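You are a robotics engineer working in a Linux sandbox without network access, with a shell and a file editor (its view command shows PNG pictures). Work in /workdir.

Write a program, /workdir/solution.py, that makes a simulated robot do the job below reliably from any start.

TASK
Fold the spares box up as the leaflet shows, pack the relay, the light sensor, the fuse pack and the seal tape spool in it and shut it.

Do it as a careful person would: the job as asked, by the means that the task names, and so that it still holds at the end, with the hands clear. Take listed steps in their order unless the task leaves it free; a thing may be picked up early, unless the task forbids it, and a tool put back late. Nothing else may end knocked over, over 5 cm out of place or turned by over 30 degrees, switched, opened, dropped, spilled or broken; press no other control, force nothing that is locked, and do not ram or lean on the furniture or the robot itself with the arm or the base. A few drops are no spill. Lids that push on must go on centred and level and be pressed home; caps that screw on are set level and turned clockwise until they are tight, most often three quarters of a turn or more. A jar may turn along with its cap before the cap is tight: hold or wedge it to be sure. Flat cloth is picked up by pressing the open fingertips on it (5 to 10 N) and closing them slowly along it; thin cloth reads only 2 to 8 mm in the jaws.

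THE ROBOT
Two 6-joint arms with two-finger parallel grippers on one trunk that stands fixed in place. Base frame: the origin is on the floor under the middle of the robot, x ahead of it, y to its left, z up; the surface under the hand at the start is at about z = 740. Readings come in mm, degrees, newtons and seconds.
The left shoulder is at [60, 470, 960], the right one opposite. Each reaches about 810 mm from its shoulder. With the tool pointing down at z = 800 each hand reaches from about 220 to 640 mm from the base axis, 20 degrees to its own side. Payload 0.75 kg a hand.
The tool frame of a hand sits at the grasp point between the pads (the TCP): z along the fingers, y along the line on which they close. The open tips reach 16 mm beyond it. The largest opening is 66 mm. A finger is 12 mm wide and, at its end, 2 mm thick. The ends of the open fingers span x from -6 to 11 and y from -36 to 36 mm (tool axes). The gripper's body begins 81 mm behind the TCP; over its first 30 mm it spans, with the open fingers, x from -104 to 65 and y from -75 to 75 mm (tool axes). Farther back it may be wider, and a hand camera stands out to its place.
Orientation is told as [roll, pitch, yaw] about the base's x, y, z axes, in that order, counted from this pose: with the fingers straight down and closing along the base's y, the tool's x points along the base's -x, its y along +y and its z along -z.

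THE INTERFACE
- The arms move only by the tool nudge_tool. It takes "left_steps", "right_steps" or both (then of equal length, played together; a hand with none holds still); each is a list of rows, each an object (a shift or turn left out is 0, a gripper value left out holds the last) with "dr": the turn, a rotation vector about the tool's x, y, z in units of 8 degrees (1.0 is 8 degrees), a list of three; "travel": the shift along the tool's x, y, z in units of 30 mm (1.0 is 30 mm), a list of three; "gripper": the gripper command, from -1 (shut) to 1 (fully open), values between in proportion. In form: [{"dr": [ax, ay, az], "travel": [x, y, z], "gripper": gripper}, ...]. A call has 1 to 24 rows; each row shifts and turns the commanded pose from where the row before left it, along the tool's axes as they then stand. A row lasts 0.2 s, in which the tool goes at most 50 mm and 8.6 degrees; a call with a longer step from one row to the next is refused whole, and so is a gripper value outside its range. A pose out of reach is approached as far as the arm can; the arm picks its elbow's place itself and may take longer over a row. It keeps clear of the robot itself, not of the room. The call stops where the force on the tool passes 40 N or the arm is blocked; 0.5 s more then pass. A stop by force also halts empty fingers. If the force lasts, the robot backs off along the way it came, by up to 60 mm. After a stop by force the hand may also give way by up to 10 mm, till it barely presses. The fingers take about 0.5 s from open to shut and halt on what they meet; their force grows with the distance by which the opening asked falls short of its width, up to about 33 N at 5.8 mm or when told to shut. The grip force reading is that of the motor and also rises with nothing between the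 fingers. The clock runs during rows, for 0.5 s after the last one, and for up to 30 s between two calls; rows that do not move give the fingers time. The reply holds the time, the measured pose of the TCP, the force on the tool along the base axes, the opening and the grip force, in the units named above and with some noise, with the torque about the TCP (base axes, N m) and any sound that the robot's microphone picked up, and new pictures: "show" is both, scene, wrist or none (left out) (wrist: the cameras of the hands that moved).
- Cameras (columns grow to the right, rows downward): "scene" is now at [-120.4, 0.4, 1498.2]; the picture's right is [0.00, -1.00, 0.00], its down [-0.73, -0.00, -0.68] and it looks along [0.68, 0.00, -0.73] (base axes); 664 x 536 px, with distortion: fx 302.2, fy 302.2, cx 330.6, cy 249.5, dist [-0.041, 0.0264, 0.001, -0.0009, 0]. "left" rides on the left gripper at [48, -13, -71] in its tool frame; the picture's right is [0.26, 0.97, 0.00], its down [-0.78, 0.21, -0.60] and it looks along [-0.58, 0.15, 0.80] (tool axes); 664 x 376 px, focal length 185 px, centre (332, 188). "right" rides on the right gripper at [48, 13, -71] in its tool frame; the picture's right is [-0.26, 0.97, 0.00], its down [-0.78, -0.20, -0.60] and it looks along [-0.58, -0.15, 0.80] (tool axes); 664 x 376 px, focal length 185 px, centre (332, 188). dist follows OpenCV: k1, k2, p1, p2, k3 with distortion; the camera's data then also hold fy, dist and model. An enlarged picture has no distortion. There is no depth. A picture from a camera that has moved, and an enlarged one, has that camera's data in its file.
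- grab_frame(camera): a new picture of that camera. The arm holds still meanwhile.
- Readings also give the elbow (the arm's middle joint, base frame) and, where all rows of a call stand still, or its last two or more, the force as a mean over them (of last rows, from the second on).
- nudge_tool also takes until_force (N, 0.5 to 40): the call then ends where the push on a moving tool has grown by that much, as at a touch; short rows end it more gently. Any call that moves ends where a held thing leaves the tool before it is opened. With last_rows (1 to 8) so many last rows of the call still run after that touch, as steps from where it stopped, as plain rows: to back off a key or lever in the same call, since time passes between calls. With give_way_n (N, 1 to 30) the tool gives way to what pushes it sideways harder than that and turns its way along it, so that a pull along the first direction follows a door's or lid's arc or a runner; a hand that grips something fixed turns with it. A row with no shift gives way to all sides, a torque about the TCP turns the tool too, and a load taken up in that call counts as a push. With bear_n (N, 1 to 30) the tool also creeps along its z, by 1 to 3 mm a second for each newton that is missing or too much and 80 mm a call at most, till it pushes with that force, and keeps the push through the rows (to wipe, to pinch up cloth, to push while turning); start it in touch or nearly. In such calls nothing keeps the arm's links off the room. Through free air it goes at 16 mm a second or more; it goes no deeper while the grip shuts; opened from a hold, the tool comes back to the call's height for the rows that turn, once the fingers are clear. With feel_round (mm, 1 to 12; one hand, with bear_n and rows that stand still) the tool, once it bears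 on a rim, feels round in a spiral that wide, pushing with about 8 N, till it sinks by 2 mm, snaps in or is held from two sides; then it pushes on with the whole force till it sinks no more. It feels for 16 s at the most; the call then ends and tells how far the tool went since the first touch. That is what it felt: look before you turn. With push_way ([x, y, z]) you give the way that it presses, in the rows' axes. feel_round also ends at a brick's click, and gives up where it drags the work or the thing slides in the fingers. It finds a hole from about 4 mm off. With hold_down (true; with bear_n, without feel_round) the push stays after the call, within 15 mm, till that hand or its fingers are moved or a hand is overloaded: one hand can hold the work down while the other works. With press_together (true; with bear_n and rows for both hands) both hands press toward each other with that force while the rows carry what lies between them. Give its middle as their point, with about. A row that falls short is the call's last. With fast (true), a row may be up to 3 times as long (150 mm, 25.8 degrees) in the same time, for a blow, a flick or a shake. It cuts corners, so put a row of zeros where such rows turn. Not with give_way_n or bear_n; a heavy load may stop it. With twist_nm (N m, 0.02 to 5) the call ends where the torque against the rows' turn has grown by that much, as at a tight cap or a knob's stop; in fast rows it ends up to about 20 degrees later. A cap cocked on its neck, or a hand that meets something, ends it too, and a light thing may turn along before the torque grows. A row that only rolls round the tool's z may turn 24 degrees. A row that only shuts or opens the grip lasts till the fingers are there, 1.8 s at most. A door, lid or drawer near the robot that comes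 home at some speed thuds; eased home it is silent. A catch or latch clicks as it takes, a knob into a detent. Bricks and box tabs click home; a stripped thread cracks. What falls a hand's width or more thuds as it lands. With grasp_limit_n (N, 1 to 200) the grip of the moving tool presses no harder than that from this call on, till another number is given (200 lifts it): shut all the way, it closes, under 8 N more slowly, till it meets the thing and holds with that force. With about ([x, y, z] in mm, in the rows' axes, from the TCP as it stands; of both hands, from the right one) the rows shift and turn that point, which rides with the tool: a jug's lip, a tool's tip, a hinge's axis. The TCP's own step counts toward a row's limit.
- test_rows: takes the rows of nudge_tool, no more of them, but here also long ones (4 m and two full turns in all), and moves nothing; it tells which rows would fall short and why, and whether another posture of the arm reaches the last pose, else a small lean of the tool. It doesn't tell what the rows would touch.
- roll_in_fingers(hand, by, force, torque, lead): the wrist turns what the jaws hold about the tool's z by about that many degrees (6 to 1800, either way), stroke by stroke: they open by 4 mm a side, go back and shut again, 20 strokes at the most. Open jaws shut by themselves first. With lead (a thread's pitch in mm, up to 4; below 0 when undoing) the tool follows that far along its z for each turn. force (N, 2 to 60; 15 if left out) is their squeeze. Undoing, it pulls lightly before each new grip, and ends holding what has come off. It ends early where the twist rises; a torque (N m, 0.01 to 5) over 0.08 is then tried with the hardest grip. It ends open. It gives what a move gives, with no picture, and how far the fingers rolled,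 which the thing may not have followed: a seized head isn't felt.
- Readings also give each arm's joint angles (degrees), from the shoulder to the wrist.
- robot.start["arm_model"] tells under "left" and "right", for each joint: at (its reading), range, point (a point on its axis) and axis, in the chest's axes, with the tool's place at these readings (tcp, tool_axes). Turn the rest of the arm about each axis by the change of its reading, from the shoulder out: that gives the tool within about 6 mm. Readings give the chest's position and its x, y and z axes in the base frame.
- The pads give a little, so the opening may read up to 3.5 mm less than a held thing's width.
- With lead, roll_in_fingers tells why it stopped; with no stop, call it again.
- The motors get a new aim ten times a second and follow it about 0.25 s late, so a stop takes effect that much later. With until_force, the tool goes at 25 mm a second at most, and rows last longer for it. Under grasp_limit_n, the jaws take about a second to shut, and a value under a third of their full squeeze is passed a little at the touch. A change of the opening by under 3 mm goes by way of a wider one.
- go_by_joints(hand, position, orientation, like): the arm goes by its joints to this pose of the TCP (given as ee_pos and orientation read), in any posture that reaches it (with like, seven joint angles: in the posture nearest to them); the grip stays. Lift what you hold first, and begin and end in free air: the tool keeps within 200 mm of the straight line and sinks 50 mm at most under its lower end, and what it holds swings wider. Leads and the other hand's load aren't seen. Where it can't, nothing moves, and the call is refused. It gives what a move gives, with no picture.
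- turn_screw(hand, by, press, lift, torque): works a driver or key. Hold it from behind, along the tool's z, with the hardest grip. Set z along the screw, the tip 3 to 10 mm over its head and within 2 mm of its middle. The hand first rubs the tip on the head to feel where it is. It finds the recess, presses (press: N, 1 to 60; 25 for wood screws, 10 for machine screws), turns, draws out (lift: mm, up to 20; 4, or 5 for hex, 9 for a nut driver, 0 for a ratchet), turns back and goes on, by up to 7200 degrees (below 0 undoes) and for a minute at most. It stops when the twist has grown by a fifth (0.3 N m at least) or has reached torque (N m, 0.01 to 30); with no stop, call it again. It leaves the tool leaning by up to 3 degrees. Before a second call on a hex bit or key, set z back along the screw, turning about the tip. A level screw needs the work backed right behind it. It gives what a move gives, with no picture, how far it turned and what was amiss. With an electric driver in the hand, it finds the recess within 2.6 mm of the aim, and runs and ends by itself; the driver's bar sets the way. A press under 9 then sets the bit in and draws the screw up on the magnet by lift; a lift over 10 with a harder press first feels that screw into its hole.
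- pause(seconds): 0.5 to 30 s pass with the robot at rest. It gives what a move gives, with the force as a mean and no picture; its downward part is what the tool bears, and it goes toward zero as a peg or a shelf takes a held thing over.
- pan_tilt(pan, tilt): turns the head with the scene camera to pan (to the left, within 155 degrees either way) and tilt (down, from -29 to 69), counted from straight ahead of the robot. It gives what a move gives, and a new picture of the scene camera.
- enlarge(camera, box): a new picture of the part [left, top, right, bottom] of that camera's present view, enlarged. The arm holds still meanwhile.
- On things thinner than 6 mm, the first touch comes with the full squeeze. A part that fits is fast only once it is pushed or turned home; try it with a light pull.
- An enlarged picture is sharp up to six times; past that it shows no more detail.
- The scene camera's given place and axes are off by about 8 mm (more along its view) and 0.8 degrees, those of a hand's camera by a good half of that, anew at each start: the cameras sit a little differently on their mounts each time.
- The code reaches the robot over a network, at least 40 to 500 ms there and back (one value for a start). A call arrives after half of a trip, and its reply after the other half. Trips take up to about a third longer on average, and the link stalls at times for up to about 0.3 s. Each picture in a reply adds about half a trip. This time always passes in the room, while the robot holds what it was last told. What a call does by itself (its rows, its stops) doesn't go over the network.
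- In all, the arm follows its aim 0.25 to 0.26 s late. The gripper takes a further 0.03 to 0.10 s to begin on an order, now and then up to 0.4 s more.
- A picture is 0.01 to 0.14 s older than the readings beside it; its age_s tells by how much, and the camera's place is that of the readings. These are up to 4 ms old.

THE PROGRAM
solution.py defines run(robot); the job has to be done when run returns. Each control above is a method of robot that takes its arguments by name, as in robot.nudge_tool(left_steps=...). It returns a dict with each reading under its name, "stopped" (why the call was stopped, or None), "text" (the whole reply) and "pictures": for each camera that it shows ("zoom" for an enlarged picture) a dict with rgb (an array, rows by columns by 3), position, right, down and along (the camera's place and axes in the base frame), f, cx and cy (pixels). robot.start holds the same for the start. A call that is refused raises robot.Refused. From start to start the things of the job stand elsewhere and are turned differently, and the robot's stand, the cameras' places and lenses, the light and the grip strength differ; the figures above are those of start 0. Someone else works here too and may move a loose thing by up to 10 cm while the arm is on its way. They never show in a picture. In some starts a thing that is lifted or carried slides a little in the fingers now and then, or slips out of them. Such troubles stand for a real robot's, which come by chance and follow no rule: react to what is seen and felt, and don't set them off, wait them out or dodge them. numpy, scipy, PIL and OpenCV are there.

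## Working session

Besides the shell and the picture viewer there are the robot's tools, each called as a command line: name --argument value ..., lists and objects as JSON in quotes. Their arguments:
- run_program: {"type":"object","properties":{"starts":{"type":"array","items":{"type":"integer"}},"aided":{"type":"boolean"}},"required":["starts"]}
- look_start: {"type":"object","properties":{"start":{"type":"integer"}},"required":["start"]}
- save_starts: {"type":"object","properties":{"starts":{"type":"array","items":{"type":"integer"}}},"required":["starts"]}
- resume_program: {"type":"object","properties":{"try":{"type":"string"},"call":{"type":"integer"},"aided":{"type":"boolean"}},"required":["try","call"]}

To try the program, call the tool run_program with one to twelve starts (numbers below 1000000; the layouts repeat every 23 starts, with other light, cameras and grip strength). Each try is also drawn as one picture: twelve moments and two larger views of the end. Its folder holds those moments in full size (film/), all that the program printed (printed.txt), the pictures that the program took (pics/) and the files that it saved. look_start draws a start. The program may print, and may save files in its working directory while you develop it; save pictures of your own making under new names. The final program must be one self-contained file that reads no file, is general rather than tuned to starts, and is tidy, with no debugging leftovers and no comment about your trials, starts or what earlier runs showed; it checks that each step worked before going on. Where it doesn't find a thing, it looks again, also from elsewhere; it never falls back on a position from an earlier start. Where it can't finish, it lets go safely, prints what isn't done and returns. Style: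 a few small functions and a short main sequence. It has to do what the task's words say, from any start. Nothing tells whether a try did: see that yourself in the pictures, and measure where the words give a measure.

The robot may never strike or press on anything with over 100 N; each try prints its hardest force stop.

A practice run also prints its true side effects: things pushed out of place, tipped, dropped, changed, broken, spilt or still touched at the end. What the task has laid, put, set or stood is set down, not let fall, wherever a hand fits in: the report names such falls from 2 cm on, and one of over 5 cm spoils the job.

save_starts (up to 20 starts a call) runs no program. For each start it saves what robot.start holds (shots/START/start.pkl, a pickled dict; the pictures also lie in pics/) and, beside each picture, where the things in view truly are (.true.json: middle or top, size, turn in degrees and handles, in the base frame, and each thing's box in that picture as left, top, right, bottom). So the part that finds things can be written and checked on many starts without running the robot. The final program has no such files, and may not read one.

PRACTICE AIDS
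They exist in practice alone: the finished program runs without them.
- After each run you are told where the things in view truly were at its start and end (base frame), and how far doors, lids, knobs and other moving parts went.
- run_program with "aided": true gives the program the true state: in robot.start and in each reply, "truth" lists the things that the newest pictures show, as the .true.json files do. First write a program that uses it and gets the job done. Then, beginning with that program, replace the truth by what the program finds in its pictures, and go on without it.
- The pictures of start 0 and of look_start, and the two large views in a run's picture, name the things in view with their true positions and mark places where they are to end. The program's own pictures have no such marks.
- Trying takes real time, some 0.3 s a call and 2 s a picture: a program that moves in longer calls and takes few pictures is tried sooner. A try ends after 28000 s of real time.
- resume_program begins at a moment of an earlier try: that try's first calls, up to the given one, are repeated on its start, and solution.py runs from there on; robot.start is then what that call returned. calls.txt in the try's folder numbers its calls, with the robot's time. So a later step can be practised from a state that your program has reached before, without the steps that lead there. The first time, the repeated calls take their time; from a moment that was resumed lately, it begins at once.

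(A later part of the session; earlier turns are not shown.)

```bash
cd /workdir && sed -n 350,608p src/c.py
```

```text
    job.work(arm, edge(0, -2, away=4), edge(0, -2, 5, away=-1), edge(12, 3, 7, deep=3), edge(24, 5, 7, deep=4),
             edge(36, 5, 4, deep=6), step=4)
    angles = [a for a in (75, 95, 115, 130, 142, 152) if a < fold.top] + [fold.top] * 2
    job.trace(arm, [edge(55, 4, 2, deep=10)] + [edge(a, 4 + max(0, a - 120) / 9, inset=10) for a in angles], 6, 15)
    job.call("pause", seconds=fold.wait)
    job.work(arm, *[edge(fold.top - d, lift, inset=10) for d, lift in ((15, 4), (40, 2), (60, 0))],
             edge(fold.top / 2 - 5, away=8))
    job.lift(arm, 70)
    job.lift(job.other(arm))


def room_for(job, fold):
    """Degrees of joint travel, or half millimetres of room on the table, that a crease leaves."""
    start = edge_pose(job, fold, 0, away=5)
    rail = [(start.tip + start.axes @ vec(0, y, -112))[0] for y in (-75, 75)]
    edge = job.box.point(*fold.hinge + fold.out * fold.width)[0]
    return min(fold.arm.plan([raised(start, 80), start, edge_pose(job, fold, fold.top)])[0],
               holding_swing(job, job.other(fold.arm), fold.spot)[0],
               (min(rail) - 215) / 2, (625 - max(rail)) / 2, (edge - job.table_edge) / 2)


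def side_creases(job, end, sign):
    """The ways to crease a side, the preferred ones first."""
    for (u, v, spot), arm in product(((0, 10, -35), (30, 30, -35), (30, 10, -55), (30, 55, -10)),
                                     (job.front, job.back)):
        way = job.inward(arm)
        for lean in (30, 42)[::sign]:
            yield Crease(end + " side", arm, vec(86.6 * sign, spot * way, 0), out=U * sign, width=48, along=V * way,
                         lean=lean, splay=9, top=160, wait=8, spot=(u, v * way, 42))


def handiest(job, creases):
    return max(creases, key=lambda fold: min(room_for(job, fold), 8))


def fold_side(job, end, sign):
    """Stand up the near or the far side."""
    def done():
        job.look(end + " side", end + " front ear", end + " back ear")
        return job.box.angles[end + " side"] > 80

    attempt(job, f"folding the {end} side", lambda: crease(job, handiest(job, side_creases(job, end, sign))), done)


# ---------------------------------------------------------------- ears and front wall

def fold_ear(job, end, sign, way):
    """Turn in the ear of the near or far side at the front (way 1) or the back (way -1)."""
    arm, name = (job.front, end + " front ear") if way > 0 else (job.back, end + " back ear")
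    mirror = vec(sign, way, 1)

    def pad(angle, force=0, radius=42, away=0):
        hand = turn(UP, -np.clip(angle, 0, 90))
        ear = turn(UP, -angle)
        point = vec(86.6, -68.2, 15) + ear @ vec(1.5 + 6 * abs((hand.T @ ear)[1, 0]) + away, -radius, 0)
        z = turn(V, np.interp(angle, (0, 90, 140), (8, 0, -20))) @ slant(27, 90)
        return job.box.pose(mirror * point, mirror * z, mirror * (hand @ -V), mirror * (ear @ -U * force), 50,
                            mirror * (hand @ U), edge=5)

    def act():
        hold(job, job.other(arm), -32 * sign, *((35, 38) if way > 0 else (-15, 32)), force=20)
        start = pad(-40, radius=38, away=8)
        job.hover(arm, start, pad(45), pad(90), pad(162), height=60)
        job.go(arm, start, step=15)
        job.work(arm, pad(-10, 1), pad(20, 2), pad(50, 2))
        job.trace(arm, [pad(a, 2.5) for a in (80, 105, 130, 150, 162, 162)], 10, 7)
        job.call("pause", seconds=4)
        job.work(arm, pad(140, 1), pad(115), pad(95), pad(90, away=10))
        job.lift(arm, 70)
        job.lift(job.other(arm))

    def done():
        job.look(name, end + " side")
        return job.box.angles[name] > 78

    attempt(job, "turning in the " + name, act, done)


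def under_front(job, angle, lift=0, radius=84, w=0, gap=0, u=0):
    """The pose of the finger under the strip that makes the front wall, raised by some angle."""
    tipped, tilt = turn(U, -angle), np.interp(angle, (0, 90), (35, 25))
    point = vec(u, -71.6, 1.5 + w) + tipped @ vec(0, -radius, -4)
    return job.box.pose(point, slant(tilt, 90), U, tipped @ UP * lift, gap, V)


def over_front(job, angle, gap, force):
    """The pose of the finger that rolls the inner wall over the top of the standing front wall."""
    tipped, tilt = turn(U, -angle), np.interp(angle, (30, 90, 120), (25, 5, 0))
    point = (vec(0, -71.6, 49.5) + turn(U, -min(angle * .8, 90)) @ UP * 6.8
             + tipped @ vec(0, -1.5 - 2 * max(0, tipped[2, 2]), 32))
    return job.box.pose(point, slant(tilt, 90), U, tipped @ V * force, gap, V, edge=5)


def start_front(job):
    """Lift the box by a side, get a finger under the front strip and bend it up a little."""
    arm, holder = job.front, job.back
    side, under = partial(side_grip, job, holder, 1, -20, 25), partial(under_front, job, u=55)

    def act():
        take_wall(job, holder, side)
        job.hover(arm, under(0, radius=125, w=12), under(45), height=60)
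        job.go(arm, under(0, radius=125, w=12), step=15)
        job.go(holder, side(w=62), step=8)
        job.go(arm, under(0, radius=86, w=12), step=8)
        job.move({arm: [under(18, 1)], holder: [side(force=6)]}, step=5)
        job.move({arm: [under(32, 3), under(45, 3)], holder: [side(force=8)] * 2}, step=6, rest=4)
        job.move({arm: [under(30), under(15), under(0, radius=92, w=8)], holder: [side(force=2)] * 3}, step=10)
        job.go(arm, under(0, radius=125, w=8))
        job.grip(holder, 40)
        job.lift(holder, 70)
        job.lift(arm)

    def done():
        job.look("front wall")
        return job.box.angles["front wall"] > 9

    attempt(job, "raising the front wall", act, done)


def behind_front(job, v, w, tilt, gap):
    """The pose in which the outer finger meets the outside of a half rolled front wall."""
    return job.box.pose((0, v, w), slant(tilt, 90), U, gap=gap, finger=-V)


def roll_from_flat(job):
    """Raise the front strip and turn its end over and down into the tray."""
    arm, under, over = job.front, partial(under_front, job), partial(over_front, job)
    job.hover(arm, under(0, radius=125, w=8), under(85), over(135, 33, 0), height=60)
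    job.go(arm, under(0, radius=125, w=8), under(0, radius=92, w=8))
    job.work(arm, under(15, 1), under(30, 2), under(45, 2), step=10)
    job.work(arm, under(65, 2, gap=50), step=6)
    job.trace(arm, [under(85, 2, gap=50), over(25, 50, 3), over(50, 50, 4), over(70, 50, 5), over(90, 50, 6)], 8, 15)
    job.trace(arm, [over(105, 46, 7), over(120, 39, 7), over(135, 33, 5)], 8, 10)


def roll_from_half(job):
    """Do the same with a strip that has been rolled before and has sprung back."""
    arm, behind, over = job.front, partial(behind_front, job), partial(over_front, job)
    job.hover(arm, behind(-165, 28, 42, 66), over(135, 33, 0), height=60)
    job.go(arm, behind(-165, 28, 42, 66))
    job.work(arm, behind(-100, 32, 42, 66), behind(-74, 38, 38, 47), behind(-73, 38, 20, 39), step=7)
    job.trace(arm, [over(105, 39, 6), over(120, 39, 7), over(135, 33, 5)], 8, 10)


def astride_front(job, u, v, w, force=0, gap=0):
    """The pose in which the jaws straddle the rolled front wall from above."""
    return job.box.pose((u, v, w), DOWN, U, DOWN * force, gap)


def latch(job):
    """Ease one hand's pinch on the rolled wall and press the wall's top home with the other."""
    arm, front, clear = job.back, job.front, raised(job.back.goal, 70)

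    def ridge(towards, w, force=0):
        return job.box.pose((58, -66, w), slant(40, towards), turn(UP, towards) @ -V, DOWN * force, edge=5)

    top = max((partial(ridge, towards) for towards in (180, 195, 210, 225)),
              key=lambda top: min(arm.plan([clear, top(75), top(52)])[0], 12))
    job.go(arm, raised(arm.goal, 0), clear, top(75), top(60), step=15)
    job.go(front, front.goal, rest=5, grasp_limit_n=6)
    #D note(job, 'loose%.1f/%.0f' % (job.gap(front), job.reply[front.name + '_finger_force']), front)
    job.go(arm, top(54, 2), top(52, 18), step=5, rest=3)
    job.press(arm, 34)
    job.call("pause", seconds=1.5)
    #D note(job, 'top', arm)
    job.go(front, front.goal._replace(gap=66), rest=5, grasp_limit_n=200)
    #D note(job, 'open', arm)
    job.lift(front, 60)
    job.go(arm, top(54), top(80), clear, step=20)


def roll_front(job):
    """Raise the front wall, roll it over the ears and press its tabs into their slots."""
    arm = job.front

    def act():
        hold(job, job.back, 0, 36, 43)
        roll, w = (roll_from_flat, 12) if job.box.angles["inner wall"] < 25 else (roll_from_half, 18)
        roll(job)
        #D note(job, 'over', arm); note(job, 'H', job.back); inject(job, 0)
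        job.press(job.back, 18)
        job.work(arm, astride_front(job, -25, -62, w + 2, 3, 33), step=5)
        job.work(arm, astride_front(job, -25, -68.2, w, 4, 0), step=5, rest=3)
        #D note(job, 'pinch%.0f' % job.gap(arm), arm)
        latch(job)

    def done():
        job.look(("front wall", "wall top", "inner wall"), "front wall")
        return job.clicks > 0 and job.box.angles["front wall"] > 75

    job.clicks = 0
    attempt(job, "locking the front wall", act, done, tries=7)
    for name in "front wall", "wall top", "inner wall", "near front ear", "far front ear":
        job.box.angles[name] = 90.


# ---------------------------------------------------------------- packing

def locate(job, spare):
    """Where a spare lies; the hands' cameras look for it if the scene camera does not see it."""
    place = job.overview().find(spare)
    for arm in job.arms:
        for x, y in (330, 330), (520, 330), (420, 120):
            if place is None:
                job.travel(arm, Pose(vec(x, y * arm.side, TABLE + 170), leaning(0, -30 * arm.side), ZERO, 66))
                place = job.wrist(arm)[0].find(spare)
                job.park()
    if place is None:
        raise Trouble("it is not to be seen")
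    return place


def slot(job, spare):
    """u and v of a spare's place in the box."""
    return spare.slot[0] * job.front.side, spare.slot[1]


def carrying_path(job, arm, spare, place, tilt, towards, skew):
    """The poses from a spare on the table to its place in the box, low but for crossing the wall."""
    axes = turn(turn(UP, towards) @ U, skew) @ leaning(tilt, towards)
    pick = Pose(vec(*place[:2], TABLE + 8) - axes @ U * 5, axes)
    (u, v), way = slot(job, spare), job.inward(arm)

    def over(v, w):
        return job.box.pose((u, v, w), slant(tilt, 90 * way), -V * way, edge=5)

    if job.box.spot(place)[1] * way > -140:
        return [pick, raised(pick, 68), over(v, 76), over(v, 10)]
    return [pick, raised(pick, 32), over(-135 * way, 40), over(-125 * way, 76), over(v, 76), over(v, 10)]


def choose_grasp(job, spare, place):
    """The room that the handiest grasp leaves, its arm, and its tilt, bearing and skew."""
    def room(grasp):
        path = carrying_path(job, arm, spare, place, *grasp)
        return job.room(arm, raised(path[0], 70), *path)

    def merit(grasp):
        tilt, towards, skew = grasp
        turning = max(0, abs(wrap(towards + 90 * arm.side)) - 90)
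        return room(grasp) - abs(skew) / 2 - abs(tilt - 20) / 10 - turning / 30

    arm = job.arms[int(place[1] < job.box.place[1])]
    bearings = np.arange(0, 120, 30) * -arm.side if spare.width == 50 else (place[2], place[2] + 180)
    best = max(product((20, 10, 25, 0), bearings, (0, -8, 8, -16, 16)), key=merit)
    return room(best), arm, *best


def way_clear(job, spare, place, room):
    """The shift that brings a spare away from the tray's walls, or to where a hand has room for it."""
    spot, half = job.box.spot(place), vec(86.6, 68.2, 0)
    outside = spot - np.clip(spot, -half, half)
    if not outside.any():
        return job.box.axes @ (np.clip(spot, np.minimum(45 - half, 0), np.maximum(half - 45, 0)) - spot)
    if norm(outside) < 60 or choose_grasp(job, spare, place)[0] >= room:
        return job.box.axes @ outside * max(0, 60 / norm(outside) - 1)
    way = vec(450, 300 * np.sign(place[1]), 0) - vec(*place[:2], 0)
    return way * 70 / norm(way)
```

```bash
cd /workdir && cat src/b.py
```

```text
# ---------------------------------------------------------------- the box and the spares

def strip(v0, v1, half0, half1=None):
    """Corners of a panel that lies across the blank, its hinge first."""
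    half1 = half1 or half0
    return [(-half0, v0), (half0, v0), (half1, v1), (-half1, v1)]


def blank_panels():
    """Each panel's parent and its corners on the flat blank, its hinge first."""
    panels = {"floor": (None, strip(-71.6, 71.6, 86.6)),
              "front wall": ("floor", strip(-71.6, -119.6, 85.5)),
              "wall top": ("front wall", strip(-119.6, -126.4, 83.7)),
              "inner wall": ("wall top", strip(-126.4, -173.7, 83.7, 81)),
              "back wall": ("floor", strip(71.6, 119.6, 85.5)),
              "lid": ("back wall", strip(119.6, 252.7, 82)),
              "flap": ("lid", strip(252.7, 291.7, 76.8, 65.7))}
    for end, sign in ("near", 1), ("far", -1):
        side = end + " side"
        for name, parent, corners in (
                ("side", "floor", [(86.6, -68.2), (86.6, 68.2), (134.6, 68.2), (134.6, -68.2)]),
                ("front ear", side, [(132.5, -68.2), (90.5, -68.2), (90.5, -128.5), (122, -128.5), (132.5, -109.7)]),
                ("back ear", side, [(132.5, 68.2), (90.5, 68.2), (90.5, 123), (122, 123), (132.5, 103.4)]),
                ("wing", "lid", [(82, 245), (82, 126.4), (95, 132), (109, 148), (122, 171), (122, 229.7)])):
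            panels[f"{end} {name}"] = parent, [(u * sign, v) for u, v in corners]
    return {name: (parent, np.array([(u, v, 1.5) for u, v in corners]))
            for name, (parent, corners) in panels.items()}


def edges_of(corners):
    """Start, end and outward normal of each edge of a flat panel."""
    for a, b in zip(corners, np.roll(corners, -1, 0)):
        normal = np.cross(b - a, UP) / norm(b - a)
        yield a, b, normal * np.sign(normal @ (a - corners.mean(0)))


def on_blank(point):
    return any(cv2.pointPolygonTest(np.float32(corners[:, :2]), tuple(point[:2]), False) > 0
               for _, corners in PANELS.values())


PANELS = blank_panels()
HINGES = {name: np.cross(UP, next(edges_of(corners))[2]) for name, (_, corners) in PANELS.items()}
CUTS = {name: np.array([edge for edge in edges_of(corners) if not on_blank((edge[0] + edge[1]) / 2 + edge[2])])
        .reshape(-1, 3, 3) for name, (_, corners) in PANELS.items()}


class Box:
    """Where the box lies (x, y and the bearing of its v axis) and how far each fold is turned."""

    def __init__(self, place, angles=None):
        self.place = vec(*place[:2], wrap(place[2]))
        self.angles = dict(angles or dict.fromkeys(PANELS, 0.))
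        self.origin = vec(*self.place[:2], TABLE)
        v = turn(UP, self.place[2]) @ U
        self.axes = np.stack([np.cross(v, UP) * -np.sign(v[1]), v, UP], 1)

    def point(self, u, v, w=0):
        return self.origin + self.axes @ vec(u, v, w)

    def spot(self, place):
        """Box coordinates of a place on the table."""
        return (vec(*place[:2], TABLE) - self.origin) @ self.axes

    def panels(self):
        """For each panel the matrix and shift that take it from the flat blank into the room."""
        placed = {None: (self.axes, self.origin)}
        for name, (parent, corners) in PANELS.items():
            matrix, shift = placed[parent]
            folded = matrix @ turn(HINGES[name], self.angles[name])
            placed[name] = folded, shift + (matrix - folded) @ corners[0]
        del placed[None]
        return placed

    def pose(self, point, z, x=DOWN, push=ZERO, gap=0, finger=ZERO, edge=None):
        """The pose that puts the lower corner of the fingertips at a point in box coordinates.

        With finger, it is the inner face of the finger on that side; edge picks another spot
        along the fingertip's width.
        """
        axes = tool_axes(self.axes @ z, self.axes @ x)
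        if edge is None:
            edge = 5 if abs(axes[2, 0]) < .1 else 11 if axes[2, 0] < 0 else -1
        offset = vec(edge, np.sign(axes[:, 1] @ self.axes @ finger) * gap / 2, 0)
        return Pose(self.point(*point) - axes @ offset, axes, self.axes @ push, gap)

    def distance(self, other):
        """How far the blank's ends lie from those of another box."""
        return max(norm(self.point(0, v) - other.point(0, v)) for v in (-100, 200))


def block(length, width, height):
    return np.array([(x * length / 2, y * width / 2, z * height) for x in (-1, 1) for y in (-1, 1) for z in (0, 1)])


def disc(diameter, height):
    return np.array([turn(UP, a) @ vec(diameter / 2, 0, height) for a in range(0, 360, 15)])


# Hue range and shape of the coloured part, width in the jaws and place (u, v) in the box.
Spare = namedtuple("Spare", "name hues shape width slot")
SPARES = (Spare("relay", (10, 28), block(33, 27, 21), 27, (0, -20)),
          Spare("light sensor", (205, 235), block(45, 30, 18), 30, (-44, -12)),
          Spare("fuse pack", (115, 160), block(50, 32, 19), 32, (44, -13)),
          Spare("seal tape spool", (-12, 9), disc(50, 17), 50, (-6, 37)))


# ---------------------------------------------------------------- seeing

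def best_fit(score, start, spread):
    """The values near start at which score is highest."""
    for scale in 1, .15:
        simplex = start + np.vstack([0 * spread, np.diag(spread * scale)])
        start = minimize(lambda x: -score(x), start, method="Nelder-Mead",
                         options={"initial_simplex": simplex, "xatol": .1, "fatol": np.inf}).x
    return start


class View:
    """A picture, its camera's place and what its colours tell."""

    def __init__(self, picture, camera=None):
        self.position, self.axes = camera or (
            picture["position"], np.stack([picture[k] for k in ("right", "down", "along")], 1))
        self.focal, self.centre = picture["f"], vec(picture["cx"], picture["cy"])
        rgb = picture["rgb"].astype(np.float32)
        pale = rgb.min(2)
        rgb /= np.median(rgb[pale >= np.percentile(pale, 90)], 0)
        hue, self.saturation, self.value = cv2.split(cv2.cvtColor(rgb, cv2.COLOR_RGB2HSV))
        self.hue = (hue + 60) % 360 - 60
        self.warmth = cv2.GaussianBlur(rgb[..., 0] - rgb[..., 2], (0, 0), .8)
        # self.card is 1 on card, -1 on the table and 0 on anything else; self.cuts marks thin dark lines.
        card = np.clip((self.saturation - .18) / .1, -1, 1)
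        other = (card > 0) & ((self.hue < 27) | (self.hue > 55))
        lit = np.clip((self.value - np.where(card > 0, .2, .42)) / .1, 0, 1)
        self.card = np.float32(np.where(other, 0, card) * lit)
        self.shades = np.log(self.value[self.card > .5])
        around = cv2.morphologyEx(self.value, cv2.MORPH_CLOSE, np.ones((9, 9)))
        self.cuts = cv2.GaussianBlur((around - self.value) / (around + .2), (0, 0), 1.2) - .08

    def pixels(self, points, camera=None):
        position, axes = camera or (self.position, self.axes)
        seen = (points - position) @ axes
        return seen[..., :2] / np.maximum(seen[..., 2:], 1) * self.focal + self.centre

    def spot(self, pixel, height=0):
        """The point at a height above the table that a pixel shows."""
        ray = self.axes @ vec(*(pixel - self.centre) / self.focal, 1)
        return self.position + ray * (TABLE + height - self.position[2]) / ray[2]

    def fine(self, points):
        """Pixels in the sixteenths that OpenCV draws with."""
        return np.int32(np.round(self.pixels(points) * 16))

    def cover(self, solids):
        """The mask of the pixels that some convex solids cover."""
        mask = np.zeros(self.card.shape, np.uint8)
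        for corners in solids:
            cv2.fillConvexPoly(mask, cv2.convexHull(self.fine(corners)), 1, shift=4)
        return mask

    def match(self, box):
        """How well a box's outline and its dark cut edges agree with the picture."""
        slabs, lines = [], np.zeros(self.card.shape, np.uint8)
        for name, (matrix, shift) in box.panels().items():
            corners = PANELS[name][1] @ matrix.T + shift
            slabs.append(np.vstack([corners + matrix[:, 2] * 1.5, corners - matrix[:, 2] * 1.5]))
            cuts = CUTS[name] @ matrix.T
            facing = cuts[:, 2] @ (self.position - corners[0]) > .2 * norm(self.position - corners[0])
            cv2.polylines(lines, list(self.fine(cuts[facing, :2] + shift)), False, 1, shift=4)
        return np.vdot(self.card, self.cover(slabs)) + 12 * np.vdot(self.cuts, lines)

    def shading(self, box):
        """How well the card's brightness is explained by giving each panel one shade."""
        faces = [PANELS[name][1] @ matrix.T + shift for name, (matrix, shift) in box.panels().items()]
        labels = np.zeros(self.card.shape, np.uint8)
        for i in np.argsort([face.mean(0) @ vec(-.1, 0, 1) for face in faces]):
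            cv2.fillConvexPoly(labels, self.fine(faces[i]), int(i + 1), shift=4)
        labels = labels[self.card > .5]
        return (np.bincount(labels, self.shades) ** 2 / np.maximum(np.bincount(labels), 1)).sum()

    def likeness(self, box):
        return self.match(box) + self.shading(box)

    def fit_place(self, box, spread):
        place = best_fit(lambda x: self.match(Box(x, box.angles)), box.place, vec(1, 1, .35) * spread)
        return Box(place, box.angles)

    def fit_folds(self, box, names):
        """The box with the named folds turned alike to where they match best."""
        def turned(angle):
            return Box(box.place, {**box.angles, **dict.fromkeys(names, angle)})
        rough = max(range(-45 if "ear" in names[0] else 0, 150, 3), key=lambda a: self.likeness(turned(a)))
        return max([box] + [turned(rough + d) for d in range(-2, 3)], key=self.likeness)

    def fit_lid(self, box):
        """The box with its place, back wall and lid fitted together, from open to shut."""
        def posed(x):
            return Box(x[:3], {**box.angles, "back wall": x[3], "lid": x[4]})
        return max((posed(best_fit(lambda x: self.match(posed(x)), vec(*box.place, *angles), vec(12, 12, 5, 10, 10)))
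                    for angles in ((90, 90), (70, 70), (45, 45), (10, 50), (40, 0), (5, 0))), key=self.likeness)

    def fit_box(self, box, folds=()):
        """The box as this picture shows it; folds are groups of panels that may have turned."""
        for names in folds:
            box = self.fit_folds(box, names)
        box = self.fit_place(box, 12)
        for names in folds:
            box = self.fit_folds(box, names)
        return self.fit_place(box, 2) if folds else box

    def agreement(self, box):
        """The share of the box's plainly seen outline area that is card in the picture."""
        mask = self.cover(PANELS[name][1] @ matrix.T + shift for name, (matrix, shift) in box.panels().items())
        return np.vdot(self.card > 0, mask * 1.) / max(np.vdot(np.abs(self.card) > 0, mask * 1.), mask.sum() / 3, 1)

    def blobs(self, hues):
        """Convex masks of the patches in a range of hues; near the card's hue they have to be more vivid."""
        vivid = self.saturation > np.interp(self.hue, (21, 25, 60, 100), (.3, .5, .5, .25))
        colour = (self.hue > hues[0]) & (self.hue < hues[1]) & (self.value > .2) & vivid
        colour = cv2.morphologyEx(np.uint8(colour), cv2.MORPH_CLOSE, np.ones((5, 5)))
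        hulls = map(cv2.convexHull, cv2.findContours(colour, cv2.RETR_EXTERNAL, cv2.CHAIN_APPROX_SIMPLE)[0])
        return [cv2.fillConvexPoly(np.zeros_like(colour), hull, 1) for hull in hulls if cv2.contourArea(hull) > 30]

    def find(self, spare, near=None):
        """x, y and bearing of a spare on the table or in the box, or None."""
        ground = np.where(self.saturation > .2, (abs(self.hue - 40) < 15) & (self.value > .12), self.value > .3)
        best, found = .15, None
        for blob in self.blobs(spare.hues):
            spot = self.spot(np.argwhere(blob).mean(0)[::-1], 12)
            if 180 < spot[0] < 800 and abs(spot[1]) < 560 and (near is None or norm(spot[:2] - near[:2]) < 130):
                size = blob.sum() / max(self.cover([spare.shape + vec(*spot[:2], TABLE)]).sum(), 1)
                around = ground[cv2.dilate(blob, np.ones((13, 13))) > blob].mean()
                cut_off = blob.sum() > blob[1:-1, 1:-1].sum()
                merit = min(size, 1 / size) * min(around / .6, 1) / (3 if cut_off else 1)
                if merit > best:
                    best, found = merit, (blob, spot)
        return found and self.fit_spare(spare, *found)

    def fit_spare(self, spare, blob, spot):
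        evidence = cv2.GaussianBlur(np.float32(np.where(blob, 1, -np.clip(self.value * 3, .3, 1))), (0, 0), 1)

        def score(x):
            return np.vdot(evidence, self.cover([spare.shape @ turn(UP, x[2]).T + vec(*x[:2], TABLE)]))
        return max((best_fit(score, vec(*spot[:2], angle), vec(4, 4, 20)) for angle in (0, 45, 90, 135)), key=score)

    def bright(self, xs, ys):
        """Whether the points of a grid at the table's height are as bright as the table."""
        column, row = self.pixels(np.array([[(x, y, TABLE) for y in ys] for x in xs], float)).transpose(2, 0, 1)
        return map_coordinates(self.value, [row, column], order=1, mode="nearest") > .45

    def table_edges(self):
        """The least x at which the table is seen right across the middle, and the y of its left edge."""
        near = self.bright(range(150, 400), range(-200, 201, 10)).mean(1) > .9
        beyond = self.bright(range(350, 600, 5), range(300, 520)).mean(0) < .4
        return 150 + np.argmax(near), 300 + np.argmax(np.r_[beyond, True])

    def aim(self, box):
        """Turn the camera till the box's outline roughly matches the picture."""
        axes = self.axes

        def score(x):
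            self.axes = axes @ turn(x)
            return self.match(box)
        self.axes = axes @ turn(best_fit(score, ZERO, vec(4, 4, 4)))

    def edges_near(self, pixels, across, reach):
        """Where card gives way to table on lines across some pixels, and which of these finds are clear."""
        def sample(image, at):
            return map_coordinates(image, [at[..., 1], at[..., 0]], order=1, mode="nearest")

        offsets = np.arange(-reach - 2, reach + 2.1, .5)
        profile = sample(self.warmth, pixels[:, None] + offsets[:, None] * across[:, None])
        drop = profile[:, :-4] - profile[:, 4:]
        peak = drop[:, 1:-1].argmax(1) + 1
        before, top, after = (drop[np.arange(len(drop)), peak + d] for d in (-1, 0, 1))
        fraction = np.clip((before - after) / np.minimum(before - 2 * top + after, -1e-6) / 2, -1, 1)
        edge = pixels + (offsets[peak + 2] + fraction / 2)[:, None] * across
        unhidden = sample(self.value, edge + 7 * across) > .7 * sample(self.value, edge - 3 * across)
        inside = (edge > 3).all(1) & (edge < np.subtract(self.warmth.shape[::-1], 4)).all(1)
        return edge, (top > .06) & unhidden & inside

    def fit_blank(self, box):
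        """The camera's place that fits the flat blank's edges in the picture, and its covariance.

        Returns None if too little of the outline is found.
        """
        points, normals = BLANK_RIM @ box.axes.T + box.origin, BLANK_NORMALS @ box.axes.T

        def seen(x, points):
            return self.pixels(points, shifted(self.position, self.axes, x))

        def misses(y):
            return np.r_[((seen(y, points) - edge) * across).sum(1)[good], (y - x) * .02]

        x = np.zeros(6)
        for reach in 30, 15, 8, 4, 3:
            start = seen(x, points)
            across = (seen(x, points + np.cross(normals, UP)) - start) @ vec((0, -1), (1, 0))
            across *= np.sign(((seen(x, points + normals) - start) * across).sum(1))[:, None]
            across /= norm(across, axis=1)[:, None] + 1e-9
            edge, good = self.edges_near(start, across, reach)
            if good.sum() < 70:
                return None
            fit = least_squares(misses, x, loss="cauchy", f_scale=reach / 6)
            x = fit.x
        if (np.abs(fit.fun[:-6]) < 1).mean() < .8:
            return None
        return shifted(self.position, self.axes, x), np.linalg.inv(fit.jac.T @ fit.jac)


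def shifted(position, axes, x):
    """A camera shifted along and turned about its own axes; a unit of turn is 1 mm at 300 mm."""
    return position + axes @ x[:3], axes @ turn(np.degrees(x[3:] / 300))


def blank_rim():
    """Points on the upper edge of the flat blank's outline, and its outward normals there."""
    rim = [(a + (b - a) * s / norm(b - a) + UP * 1.5, normal)
           for name, cuts in CUTS.items() for a, b, normal in cuts
           if not on_blank((a + b) / 2 + 8 * normal) and not ("wing" in name and min(a[1], b[1]) < 170)
           for s in np.arange(3, norm(b - a) - 2.9, 4)]
    return np.array([(p, n) for p, n in rim if not (p[1] < -170 and 28 < abs(p[0]) < 67)]).transpose(1, 0, 2)


BLANK_RIM, BLANK_NORMALS = blank_rim()
```

```bash
cd /workdir && for r in 118_start3 118_start6 118_start18 118_start2021 118_start1009; do echo == $r; sed -n '/folding back wall/,$p' runs/$r/log.txt | cut -c1-900; done
```

```text
== 118_start3
363 folding back wall:
363 sliding box: ERR[-2. -0.1 -1.2] lid2,-2 W3,2,-5 W3,-2,-5 iw:88 wt:92 P14,238,-7 #391 |top1.9 B-1,-1,1 e-6,1,4 F0,2,2 li:7 bw:42 li:0 lid43,-0 =43
401 folding near wing: ERR[-2.6 0.9 -0.9] lid45,-4 W0,0,-3 W0,-2,-1 P111,216,-2 #421 |top1.8 B-3,-1,1 e1,0,0 F3,1,1 fl:-10 li:-2 nw:133 bw:35 fl:-1 nw:77 wt:90 lid37,-4 =79
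431 folding near wing: ERR[-2.8 0.5 -0.9] lid37,-2 W0,1,-3 W0,-2,-1 iw:90 P88,223,33 #450 |top3.7 B-3,-5,0 e2,1,-2 F4,3,0 fl:-17 li:-6 nw:157 fl:-2 li:-1 nw:94 lid38,-4 =97
460 folding far wing: ERR[-6.4 0.8 -1.7] lid41,-7 W-1,1,-5 W-1,-3,-2 P-104,219,-4 #480 |top2.2 B-3,-1,2 e-1,2,0 F-2,0,-2 fw:133 fl:-12 li:-4 bw:37 fw:77 fl:-4 li:-2 wt:88 lid39,-4 =78
490 folding far wing:
490 sliding box: ERR[-3.7 0.7 -1.3] lid40,-4 W1,1,-4 W1,-2,-2 iw:94 P-85,221,28 #518 |top4.0 B-2,1,2 e0,6,-4 F-2,1,0 fw:154 fl:-22 li:-8 tilt1 ERR[-1.5 0.7 -1. ] fw:92 fl:0 li:-2 wt:86 lid39,-3 =94
528 folding flap: ERR[-1.3 0.9 -1. ] ERR[-3.1 1. -0.8] lid41,-5 W0,0,-4 W0,-2,-2 P-29,268,-2 #548 |top2.3 B0,-1,2 e-2,4,0 F0,4,2 fl:134 li:2 ERR[-2.1 0.5 -0.3] fl?109/76 bw:34 fl:76 lid38,-4 =109
558 sliding box: ERR[-2.1 0.7 -0.4] d14j4
569 packing relay: take[ 2.7 -31.1]g26 ERR[-1.5 0.2 -1. ] ERR[-1.9 0.2 -1.2] d4j-15 d14j-1 d9j-2 d4j-14
591 shutting lid: ERR[-5.5 0.5 -2.4] moved6 |over B-3,5,3 e-1,2,-1 F2,4,1 li:39 |wings B-2,0,2 e1,0,-1 F2,4,1 bw:91 li:56 ERR[ 2.6 -2.8 -2. ] moved6 |ready B2,2,2 e2,1,-4 F3,3,1 li:72 |in B1,5,3 e-4,-5,-3 F2,-3,1 fl:80 li:77 |down B-3,6,3 e-4,3,10 F8,14,17 fl:78 |F e-9,-3,15 F8,-15,16 [shutting the lid: the lid does not go down] ERR[-2.5 -0.3 0. ] bw:50 fbe:89 fl:80 li:43 nbe:88 lid54,38 =79 [shutting the lid: not yet]
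622 sliding box: ERR[-2.8 -0.3 -0. ] ERR[-6.7 0.2 -0.3] moved4 ERR[-7. 0.2 -0.3] |over B-4,4,2 e2,-2,-1 F2,3,2 iw:96 li:58 nw:92 |wings B-3,4,2 e2,-2,-3 F3,3,1 li:67 nw:94 ERR[-1.5 2.7 0.3] li?61/67 moved10 |ready B-1,-3,0 e3,-1,-5 F0,0,1 li:76 |in B-3,1,1 e-4,-8,-3 F5,-6,2 |down B-10,2,2 e-7,2,9 F7,16,19 fl:78 li:78 |F e-12,-7,15 F9,-15,18 [shutting the lid: the lid does not go down] ERR[-5.9 0.1 -0.5] fl:80 li:44 lid56,38 =77 [shutting the lid: not yet]
661 sliding box: ERR[-6. 0.3 -0.7] ERR[-6.3 1.1 -0.4] ERR[-6.7 1.3 -0.4] |over B-5,4,1 e4,-3,0 F4,3,1 li:58 nw:92 |wings B-4,3,1 e2,-1,-2 F2,2,1 li:66 ERR[-1.8 3. 0.6] li?60/66 moved8 |ready B-2,-3,-1 e1,-2,-1 F0,2,2 li:75 |in B-3,3,1 e-4,-6,-2 F2,-4,0 fl:85 li:76 |down B-6,4,1 e-5,-1,11 F7,15,17 iw:84 wt:95 |F e-9,-5,13 F9,-14,16 [shutting the lid: the lid does not go down] ERR[-6.9 -0.2 -0.3] fl?75/80 fl:80 li:44 lid51,42 =75 [shutting the lid: not yet] ERR[-7.3 -0.2 -0.1] |over B-3,3,3 e2,-1,1 F2,3,2 fw:90 iw:86 li:59 |wings B-2,2,2 e1,-1,-1 F2,3,1 li:66 wt:93 ERR[-2.2 4.6 0.1] li?59/66 moved10 |ready B-2,-4,0 e1,-1,-2 F1,0,2 li:74 |in B-3,2,2 e-5,-7,-2 F2,-4,1 fl:83 li:77 |down B-8,3,3 e-6,1,10 F8,16,19 |F e-12,-6,14 F7,-12,14 [shutting the lid: the lid does not go down] ERR[-3.2 0.6 -0.2] fl:80 li:45 lid53,42 =77 [shutting the lid: not yet]
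730 sliding box: ERR[-3.4 0.7 -0.2] ERR[-6.1 1.4 -0.1] ERR[-6.4 1.8 -0.3] |over B-3,4,2 e3,-3,0 F4,3,2 li:58 |wings B-2,1,2 e2,-1,-3 F2,4,1 li:66 ERR[-1.8 4.3 -0. ] li?60/66 moved9 |ready B-2,-3,0 e2,0,-3 F0,0,1 li:75 |in B-2,4,2 e-5,-6,-2 F3,-3,1 li:78 |down B-7,3,3 e-4,2,9 F6,15,18 |F e-12,-5,16 F7,-15,16 [shutting the lid: the lid does not go down] ERR[-3. -0.3 -0.9] li:45 lid54,41 =77 [shutting the lid: not yet] [Not done: shutting the lid, and the steps after it.]
== 118_start6
391 folding back wall:
391 sliding box: ERR[-3.2 1.3 1.4] moved5 moved6 ERR[-3.5 0.7 1. ] moved4 ERR[-4.2 2.4 1. ] lid7,-7 W0,3,-17 W0,1,-18 fbe:88 iw:88 nbe:92 wt:92 P17,237,-0 #419 |top2.2 B-2,0,0 e-4,1,4 F1,2,2 li:6 ns:89 bw:43 li:0 wt:91 lid44,-1 =44
429 folding near wing: ERR[-4.7 -2.9 0.9] lid49,-7 W-2,-1,-6 W-2,-3,-4 iw:90 P116,218,-2 #449 |top1.7 B-3,0,-2 e-3,1,1 F0,1,2 li:2 nw:133 bw:33 li:-0 nw:77 lid33,1 =78
459 folding near wing: ERR[-3.3 0.4 1.4] moved7 ERR[-5. -1.5 0.8] lid43,-9 W-2,0,-7 W-2,-2,-5 P95,222,35 #478 |top2.8 B-4,3,-2 e-2,3,-2 F1,1,1 fl:-24 li:-3 nw:157 ERR[-3. 0.7 -0.1] fl:-1 li:-0 nw:93 wt:88 lid37,-4 =96
488 folding far wing: ERR[-4.1 -0.1 0.3] ERR[-4.6 -1.3 0.2] lid40,-6 W-4,-1,-5 W-4,-1,-4 iw:92 P-103,214,-1 #508 |top2.5 B-2,4,-2 e-2,6,-1 F-3,0,-2 fw:132 fl:-13 li:-9 tilt1 bw:39 fw:77 fl:-2 li:-2 lid41,-5 =78
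518 folding far wing:
518 sliding box: ERR[-3.5 0.6 0.8] moved4 moved6 ERR[-2.7 -0.1 1.6] ERR[-5.1 -2.4 0.3] lid47,-9 W-4,-1,-6 W-4,-2,-6 iw:95 wt:86 P-84,222,22 #546 |top6.0 B0,4,-3 e-6,15,-4 F-4,3,1 fw:145 fl:-7 li:-13 tilt4 ERR[-2.1 -0.3 0.4] bw:41 fw:86 fl:-2 li:-2 lid46,-7 =89 [folding the far wing: not yet] ERR[-3. -0.7 0.7] ERR[-4.7 -1.9 1.4] lid47,-9 W0,0,-5 W0,-3,-3 P-81,221,22 #575 |top6.1 B-1,4,-3 e-6,15,-4 F-4,4,2 fw:146 fl:-8 li:-14 tilt3 ERR[-2.6 -0.2 1. ] fw:87 fl:-1 li:-2 wt:84 lid46,-7 =90 [folding the far wing: not yet]
585 sliding box: ERR[-3.5 -0.3 1.2] ERR[-2.7 -0.8 0.4] moved5 ERR[-3.8 -1. 0.9] ERR[-4.8 -2.8 0.8] lid48,-9 W-2,-1,-6 W-2,-2,-4 iw:97 P-79,223,22 #613 |top6.2 B-1,4,-3 e-7,16,-5 F-3,4,1 fw:145 fl:-8 li:-15 tilt3 bw:43 fw:87 fl:-2 li:-5 lid43,-6 =88 [folding the far wing: not yet] ERR[-2.9 0.5 1.1] moved6 ERR[-4.4 -2. 0.8] lid48,-10 W-2,0,-5 W-2,-2,-3 P-80,222,25 #642 |top5.1 B-2,4,-3 e-6,13,-2 F-4,3,1 fw:149 fl:-10 li:-14 tilt2 fw:89 fl:2 li:-5 wt:82 lid41,-3 =90 [folding the far wing: not yet] ERR[-4.2 0.1 2.2] moved8 ERR[-5.2 -1.2 0.3] lid45,-7 W-4,-1,-6 W-4,-1,-5 bw:41 iw:99 P-79,222,23 #671 |top5.4 B-1,4,-3 e-6,11,-3 F-4,4,1 fw:148 fl:-10 li:-15 tilt2 fw:89 fl:2 li:-5 lid44,-6 =90 [folding the far wing: not yet] [Not done: folding the far wing, and the steps after it.]
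== 118_start18
353 folding back wall:
353 sliding box: ERR[-3.5 0.4 -1.2] ERR[-2.7 -0.9 -0.5] ERR[-3.6 -0.4 -0.3] lid2,-2 W-2,1,-5 W-2,0,-5 iw:90 wt:90 P17,237,-6 #380 |top2.1 B-4,-1,0 e-3,1,4 F0,2,2 li:6 bw:43 li:0 wt:89 lid43,0 =43
390 folding near wing: ERR[-4.1 0.7 -0.6] lid46,-4 W-2,0,-2 W-2,-1,-1 iw:92 P116,217,-2 #410 |top1.9 B-2,1,2 e-3,-1,2 F2,0,2 nw:134 bw:33 nw:77 wt:87 lid34,-1 =78
420 folding near wing: ERR[-4.6 1.8 0.2] lid42,-8 W-5,-1,-3 W-5,-1,-4 P96,223,35 #439 |top1.9 B-3,0,1 e-2,1,-1 F1,1,1 fl:-29 li:-2 nw:160 ERR[-2.5 0.5 0.1] fl:-0 li:0 nw:94 lid35,-3 =95
449 folding far wing: ERR[-2.4 0.5 0.1] ERR[-4.5 0.2 0. ] lid40,-6 W-5,0,-3 W-5,0,-3 iw:95 P-105,215,-1 #469 |top1.9 B-3,4,2 e-1,3,0 F-2,0,-3 fw:134 fl:-14 li:-6 bw:38 fw:77 fl:-2 li:-2 ns:89 wt:84 lid39,-3 =78
479 folding far wing:
479 sliding box: ERR[-2.8 0.7 -0.5] lid40,-4 W-1,0,-2 W-1,-1,-1 iw:98 wt:82 P-84,219,27 #507 |top4.4 B0,3,3 e-4,10,-4 F-2,1,1 fw:152 fl:-14 li:-9 tilt2 bw:40 fw:91 fl:-0 li:-2 lid41,-4 =92
517 folding flap: ERR[-3.4 1.2 -0.4] lid43,-5 W-2,0,-3 W-2,-1,-2 P-18,270,-2 #537 |top1.8 B-4,0,-1 e0,-1,-1 F1,3,2 fl:135 li:1 ERR[-4.7 0.5 -0. ] bw:34 fl:78 li:-1 wt:80 lid39,-5 =77
547 sliding box: ERR[-3.6 0.7 0.3] ERR[-3.9 0.2 0. ] d6j-7 d8j-11 d11j0 d3j-13
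561 shutting lid: ERR[-4. 0.1 -0. ] |over B-1,5,2 e0,1,-4 F3,5,1 iw:101 li:40 |wings B0,0,1 e0,-1,-3 F1,3,2 bw:91 li:57 |ready B0,0,0 e2,0,-3 F2,3,1 li:70 |in B-1,2,1 e-3,-6,-5 F3,-4,0 fl:107 |down B-2,6,0 e-1,2,-5 F1,2,4 fl:103 li:84 |F e-3,-5,-5 F2,-5,0 |out B-2,6,0 e0,3,-8 F2,4,2 fl:90 li:89 |shut B-2,6,0 e0,3,-7 F4,3,10 fl:88 li:92 ERR[-5.7 3.8 0.4] fl?75/88 bw:88 nbe:93 lid94,80 =75
592 pressing lid home: ERR[-5.7 3.8 0.5] |home B-5,-5,-1 e1,-1,-2 F0,0,26 fl:85 iw:87 wt:94 ERR[-5. 5. 0.3] fl?74/86 fl:86 nbe:91 lid95,80 =74 [The box is folded, packed and shut.]
== 118_start2021
377 folding back wall:
377 sliding box: ERR[-4.4 0.6 1.3] moved5 ERR[-3.8 -0.2 1.4] ERR[-3.5 0.6 1.2] lid2,-2 W1,2,-5 W1,-1,-5 fbe:90 iw:87 nbe:92 P17,236,-6 #405 |top1.9 B-4,0,0 e-4,2,4 F0,2,3 li:6 ERR[-2.7 -0.7 0.1] bw:43 li:0 wt:92 lid44,-1 =44
415 folding near wing: ERR[-3.6 -0.8 0.4] ERR[-3.9 -1.7 0.6] lid45,-3 W-2,-1,-2 W-2,-2,-1 iw:89 P114,216,-1 #435 |top2.3 B-4,1,-1 e-3,0,0 F2,1,1 fl:-5 nw:134 ERR[-3.8 -0.4 0.5] nw?82/78 bw:33 fl:-1 nw:78 lid36,-3 =82
445 folding near wing: ERR[-4.6 -0.7 0.8] ERR[-4.1 -1.5 0.6] lid40,-6 W-2,0,-4 W-2,-2,-3 iw:90 P90,220,34 #464 |top2.8 B-4,1,-1 e0,2,-2 F3,3,1 fl:-28 li:-4 nw:158 ERR[-4.1 -0.1 0.7] fl:0 li:0 nw:94 wt:89 lid38,-4 =97
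474 folding far wing:
474 sliding box: ERR[-4.6 -0.2 0.8] ERR[-3.2 -0.6 0.6] ERR[-4.3 -1.4 1. ] ERR[-4.2 -1.6 0.9] lid39,-4 W-1,0,-3 W-1,-2,-1 bw:35 P-108,216,-1 #503 |top2.2 B-3,2,-2 e-1,2,-1 F-3,0,-3 fw:133 fl:-12 li:-4 ERR[-3.3 -0.1 0.8] fw:77 fl:-2 li:-2 lid40,-6 =77
513 folding far wing: ERR[-4.2 -0.7 1.2] ERR[-5. -1.3 0.4] lid42,-7 W-4,0,-4 W-4,-1,-3 bw:37 iw:92 P-87,221,30 #532 |top4.0 B-3,3,-2 e-3,7,-4 F-2,3,2 fw:155 fl:-16 li:-8 ERR[-3.5 -0.6 0.9] fw:93 fl:1 li:-2 wt:87 lid41,-5 =94
542 folding flap:
542 sliding box: ERR[-3.5 -0.6 0.9] ERR[-4.2 -0.5 0.6] moved5 ERR[-4.7 -0.8 0.9] ERR[-4.3 -1.6 1. ] lid43,-6 W-1,0,-6 W-1,-2,-5 P-25,267,-1 #571 |top2.4 B-4,3,-2 e-3,5,1 F0,5,4 fl:135 li:1 ERR[-3.9 -0.4 0.7] bw:34 fl:76 lid39,-5 =77
581 sliding box: ERR[-4.5 -0.4 0.8] ERR[-4.4 -0.1 0.6] moved4 d49j-23 d6j-9 d12j-5 d10j-20
595 shutting lid: ERR[-5. -0.5 0.9] |over B-2,7,-2 e0,2,-2 F2,4,0 iw:94 li:40 |wings B-1,3,-2 e1,0,-2 F1,3,2 bw:91 li:57 wt:86 |ready B-1,-1,-1 e0,-1,0 F1,1,1 li:69 |in B-2,1,-1 e-2,-6,-5 F3,-3,0 fl:109 li:71 |down B-1,3,-1 e0,2,-4 F1,3,4 li:84 |F e-2,-6,-5 F2,-3,0 |out B-1,4,-1 e1,3,-7 F2,3,3 fl:90 li:89 |shut B-1,4,-1 e1,2,-7 F4,6,12 li:92 ERR[-4.8 -4. 0.1] fl?77/88 bw:88 fbe:93 fl:88 lid100,77 =77
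626 pressing lid home: ERR[-4.8 -4. 0.1] |home B-5,-4,0 e1,0,-3 F-1,0,28 fl:85 iw:86 wt:94 ERR[-5.4 -4.1 0.2] fl?77/87 fl:87 lid100,77 =77 [The box is folded, packed and shut.]
== 118_start1009
356 folding back wall:
356 sliding box: ERR[-3.8 -0.3 1.5] moved5 ERR[-2.8 0.1 1. ] ERR[-2.8 0.6 0.9] lid2,-2 W1,2,-6 W1,-1,-6 fbe:86 iw:90 nbe:86 P16,237,-6 #384 |top2.1 B-3,0,-1 e-4,1,5 F1,2,2 li:6 ERR[-3. -0.7 0.6] bw:43 fbe:90 li:0 nbe:90 wt:89 lid46,-3 =46
394 folding near wing: ERR[-3.9 -1. 0.9] ERR[-4.3 -1.5 0.5] lid46,-4 W-3,0,-3 W-3,-2,-2 P113,217,-1 #414 |top2.0 B-4,0,-1 e-4,0,1 F2,2,3 fl:-3 li:2 nw:134 ERR[-3.4 -1. 0.8] bw:33 li:-0 nw:77 lid37,-5 =80
424 folding near wing: ERR[-4.4 -1. 1.1] ERR[-4.7 -2. 0.3] lid41,-8 W-4,-1,-4 W-4,-2,-4 iw:92 P91,221,35 #443 |top2.5 B-5,2,0 e-1,2,-2 F3,3,2 fl:-28 li:-3 nw:158 ERR[-2.8 -0. 0.9] fl:1 li:-0 nw:93 wt:88 lid38,-4 =96
453 folding far wing: ERR[-3.5 -0.3 1.1] ERR[-4.1 -1. 1.1] lid39,-4 W0,1,-5 W0,-2,-3 bw:35 P-106,215,-2 #473 |top1.9 B-3,2,-2 e-1,3,0 F-2,-1,-3 fw:134 fl:-15 li:-7 tilt1 bw:38 fw:77 fl:-2 li:-2 lid41,-5 =78
483 folding far wing:
483 sliding box: ERR[-3.4 -0.3 1.2] ERR[-3.3 -0.8 0.7] moved4 ERR[-4.1 -1.1 1.1] ERR[-4.3 -1.5 0.5] lid44,-7 W-3,0,-4 W-3,-1,-3 iw:94 P-90,218,25 #511 |top4.9 B-2,4,-2 e-3,9,-3 F-2,2,2 fw:150 fl:-16 li:-10 tilt3 ERR[-3.5 -0.9 0.2] bw:43 fw:90 fl:-1 li:-6 wt:86 lid46,-10 =92
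521 folding flap: ERR[-4.4 -1.2 0.5] ERR[-3.9 -1.5 0.9] lid47,-12 W-1,0,-4 W-1,-2,-3 P-22,270,-3 #541 |top2.0 B-5,0,-1 e0,-1,-1 F1,1,1 fl:136 li:-3 ERR[-3.8 -0.2 0. ] bw:36 fl:79 li:-5 lid41,-8 =77
551 sliding box: ERR[-4.2 -0.1 0.2] ERR[-4.3 -1.1 0.5] d49j-24 d12j-4 d12j-6 d12j-21
565 shutting lid: ERR[-5.1 -1.3 0.8] |over B-2,5,-2 e1,1,-3 F3,4,0 iw:97 li:40 wt:84 |wings B-1,3,-1 e1,0,-3 F2,4,2 bw:90 li:58 |ready B0,0,-1 e1,-1,-3 F2,2,1 li:70 |in B-2,1,-1 e-2,-8,-5 F2,-5,0 fl:103 |down B-2,5,-1 e0,3,-6 F2,4,3 fl:96 li:86 |F e-3,-6,-5 F2,-3,0 |out B-2,5,-1 e1,3,-8 F2,2,2 fl:89 li:90 |shut B-2,5,-1 e1,3,-7 F3,5,10 li:92 ERR[-5. -4.4 -0. ] fl?77/88 bw:87 lid99,77 =77
596 pressing lid home: ERR[-4.8 -4.3 -0.2] |home B-5,-4,0 e2,0,-3 F0,-2,25 fl:85 iw:86 wt:94 ERR[-5.3 -4.5 0.2] fl?77/86 fl:86 lid105,76 =77 [The box is folded, packed and shut.]
```

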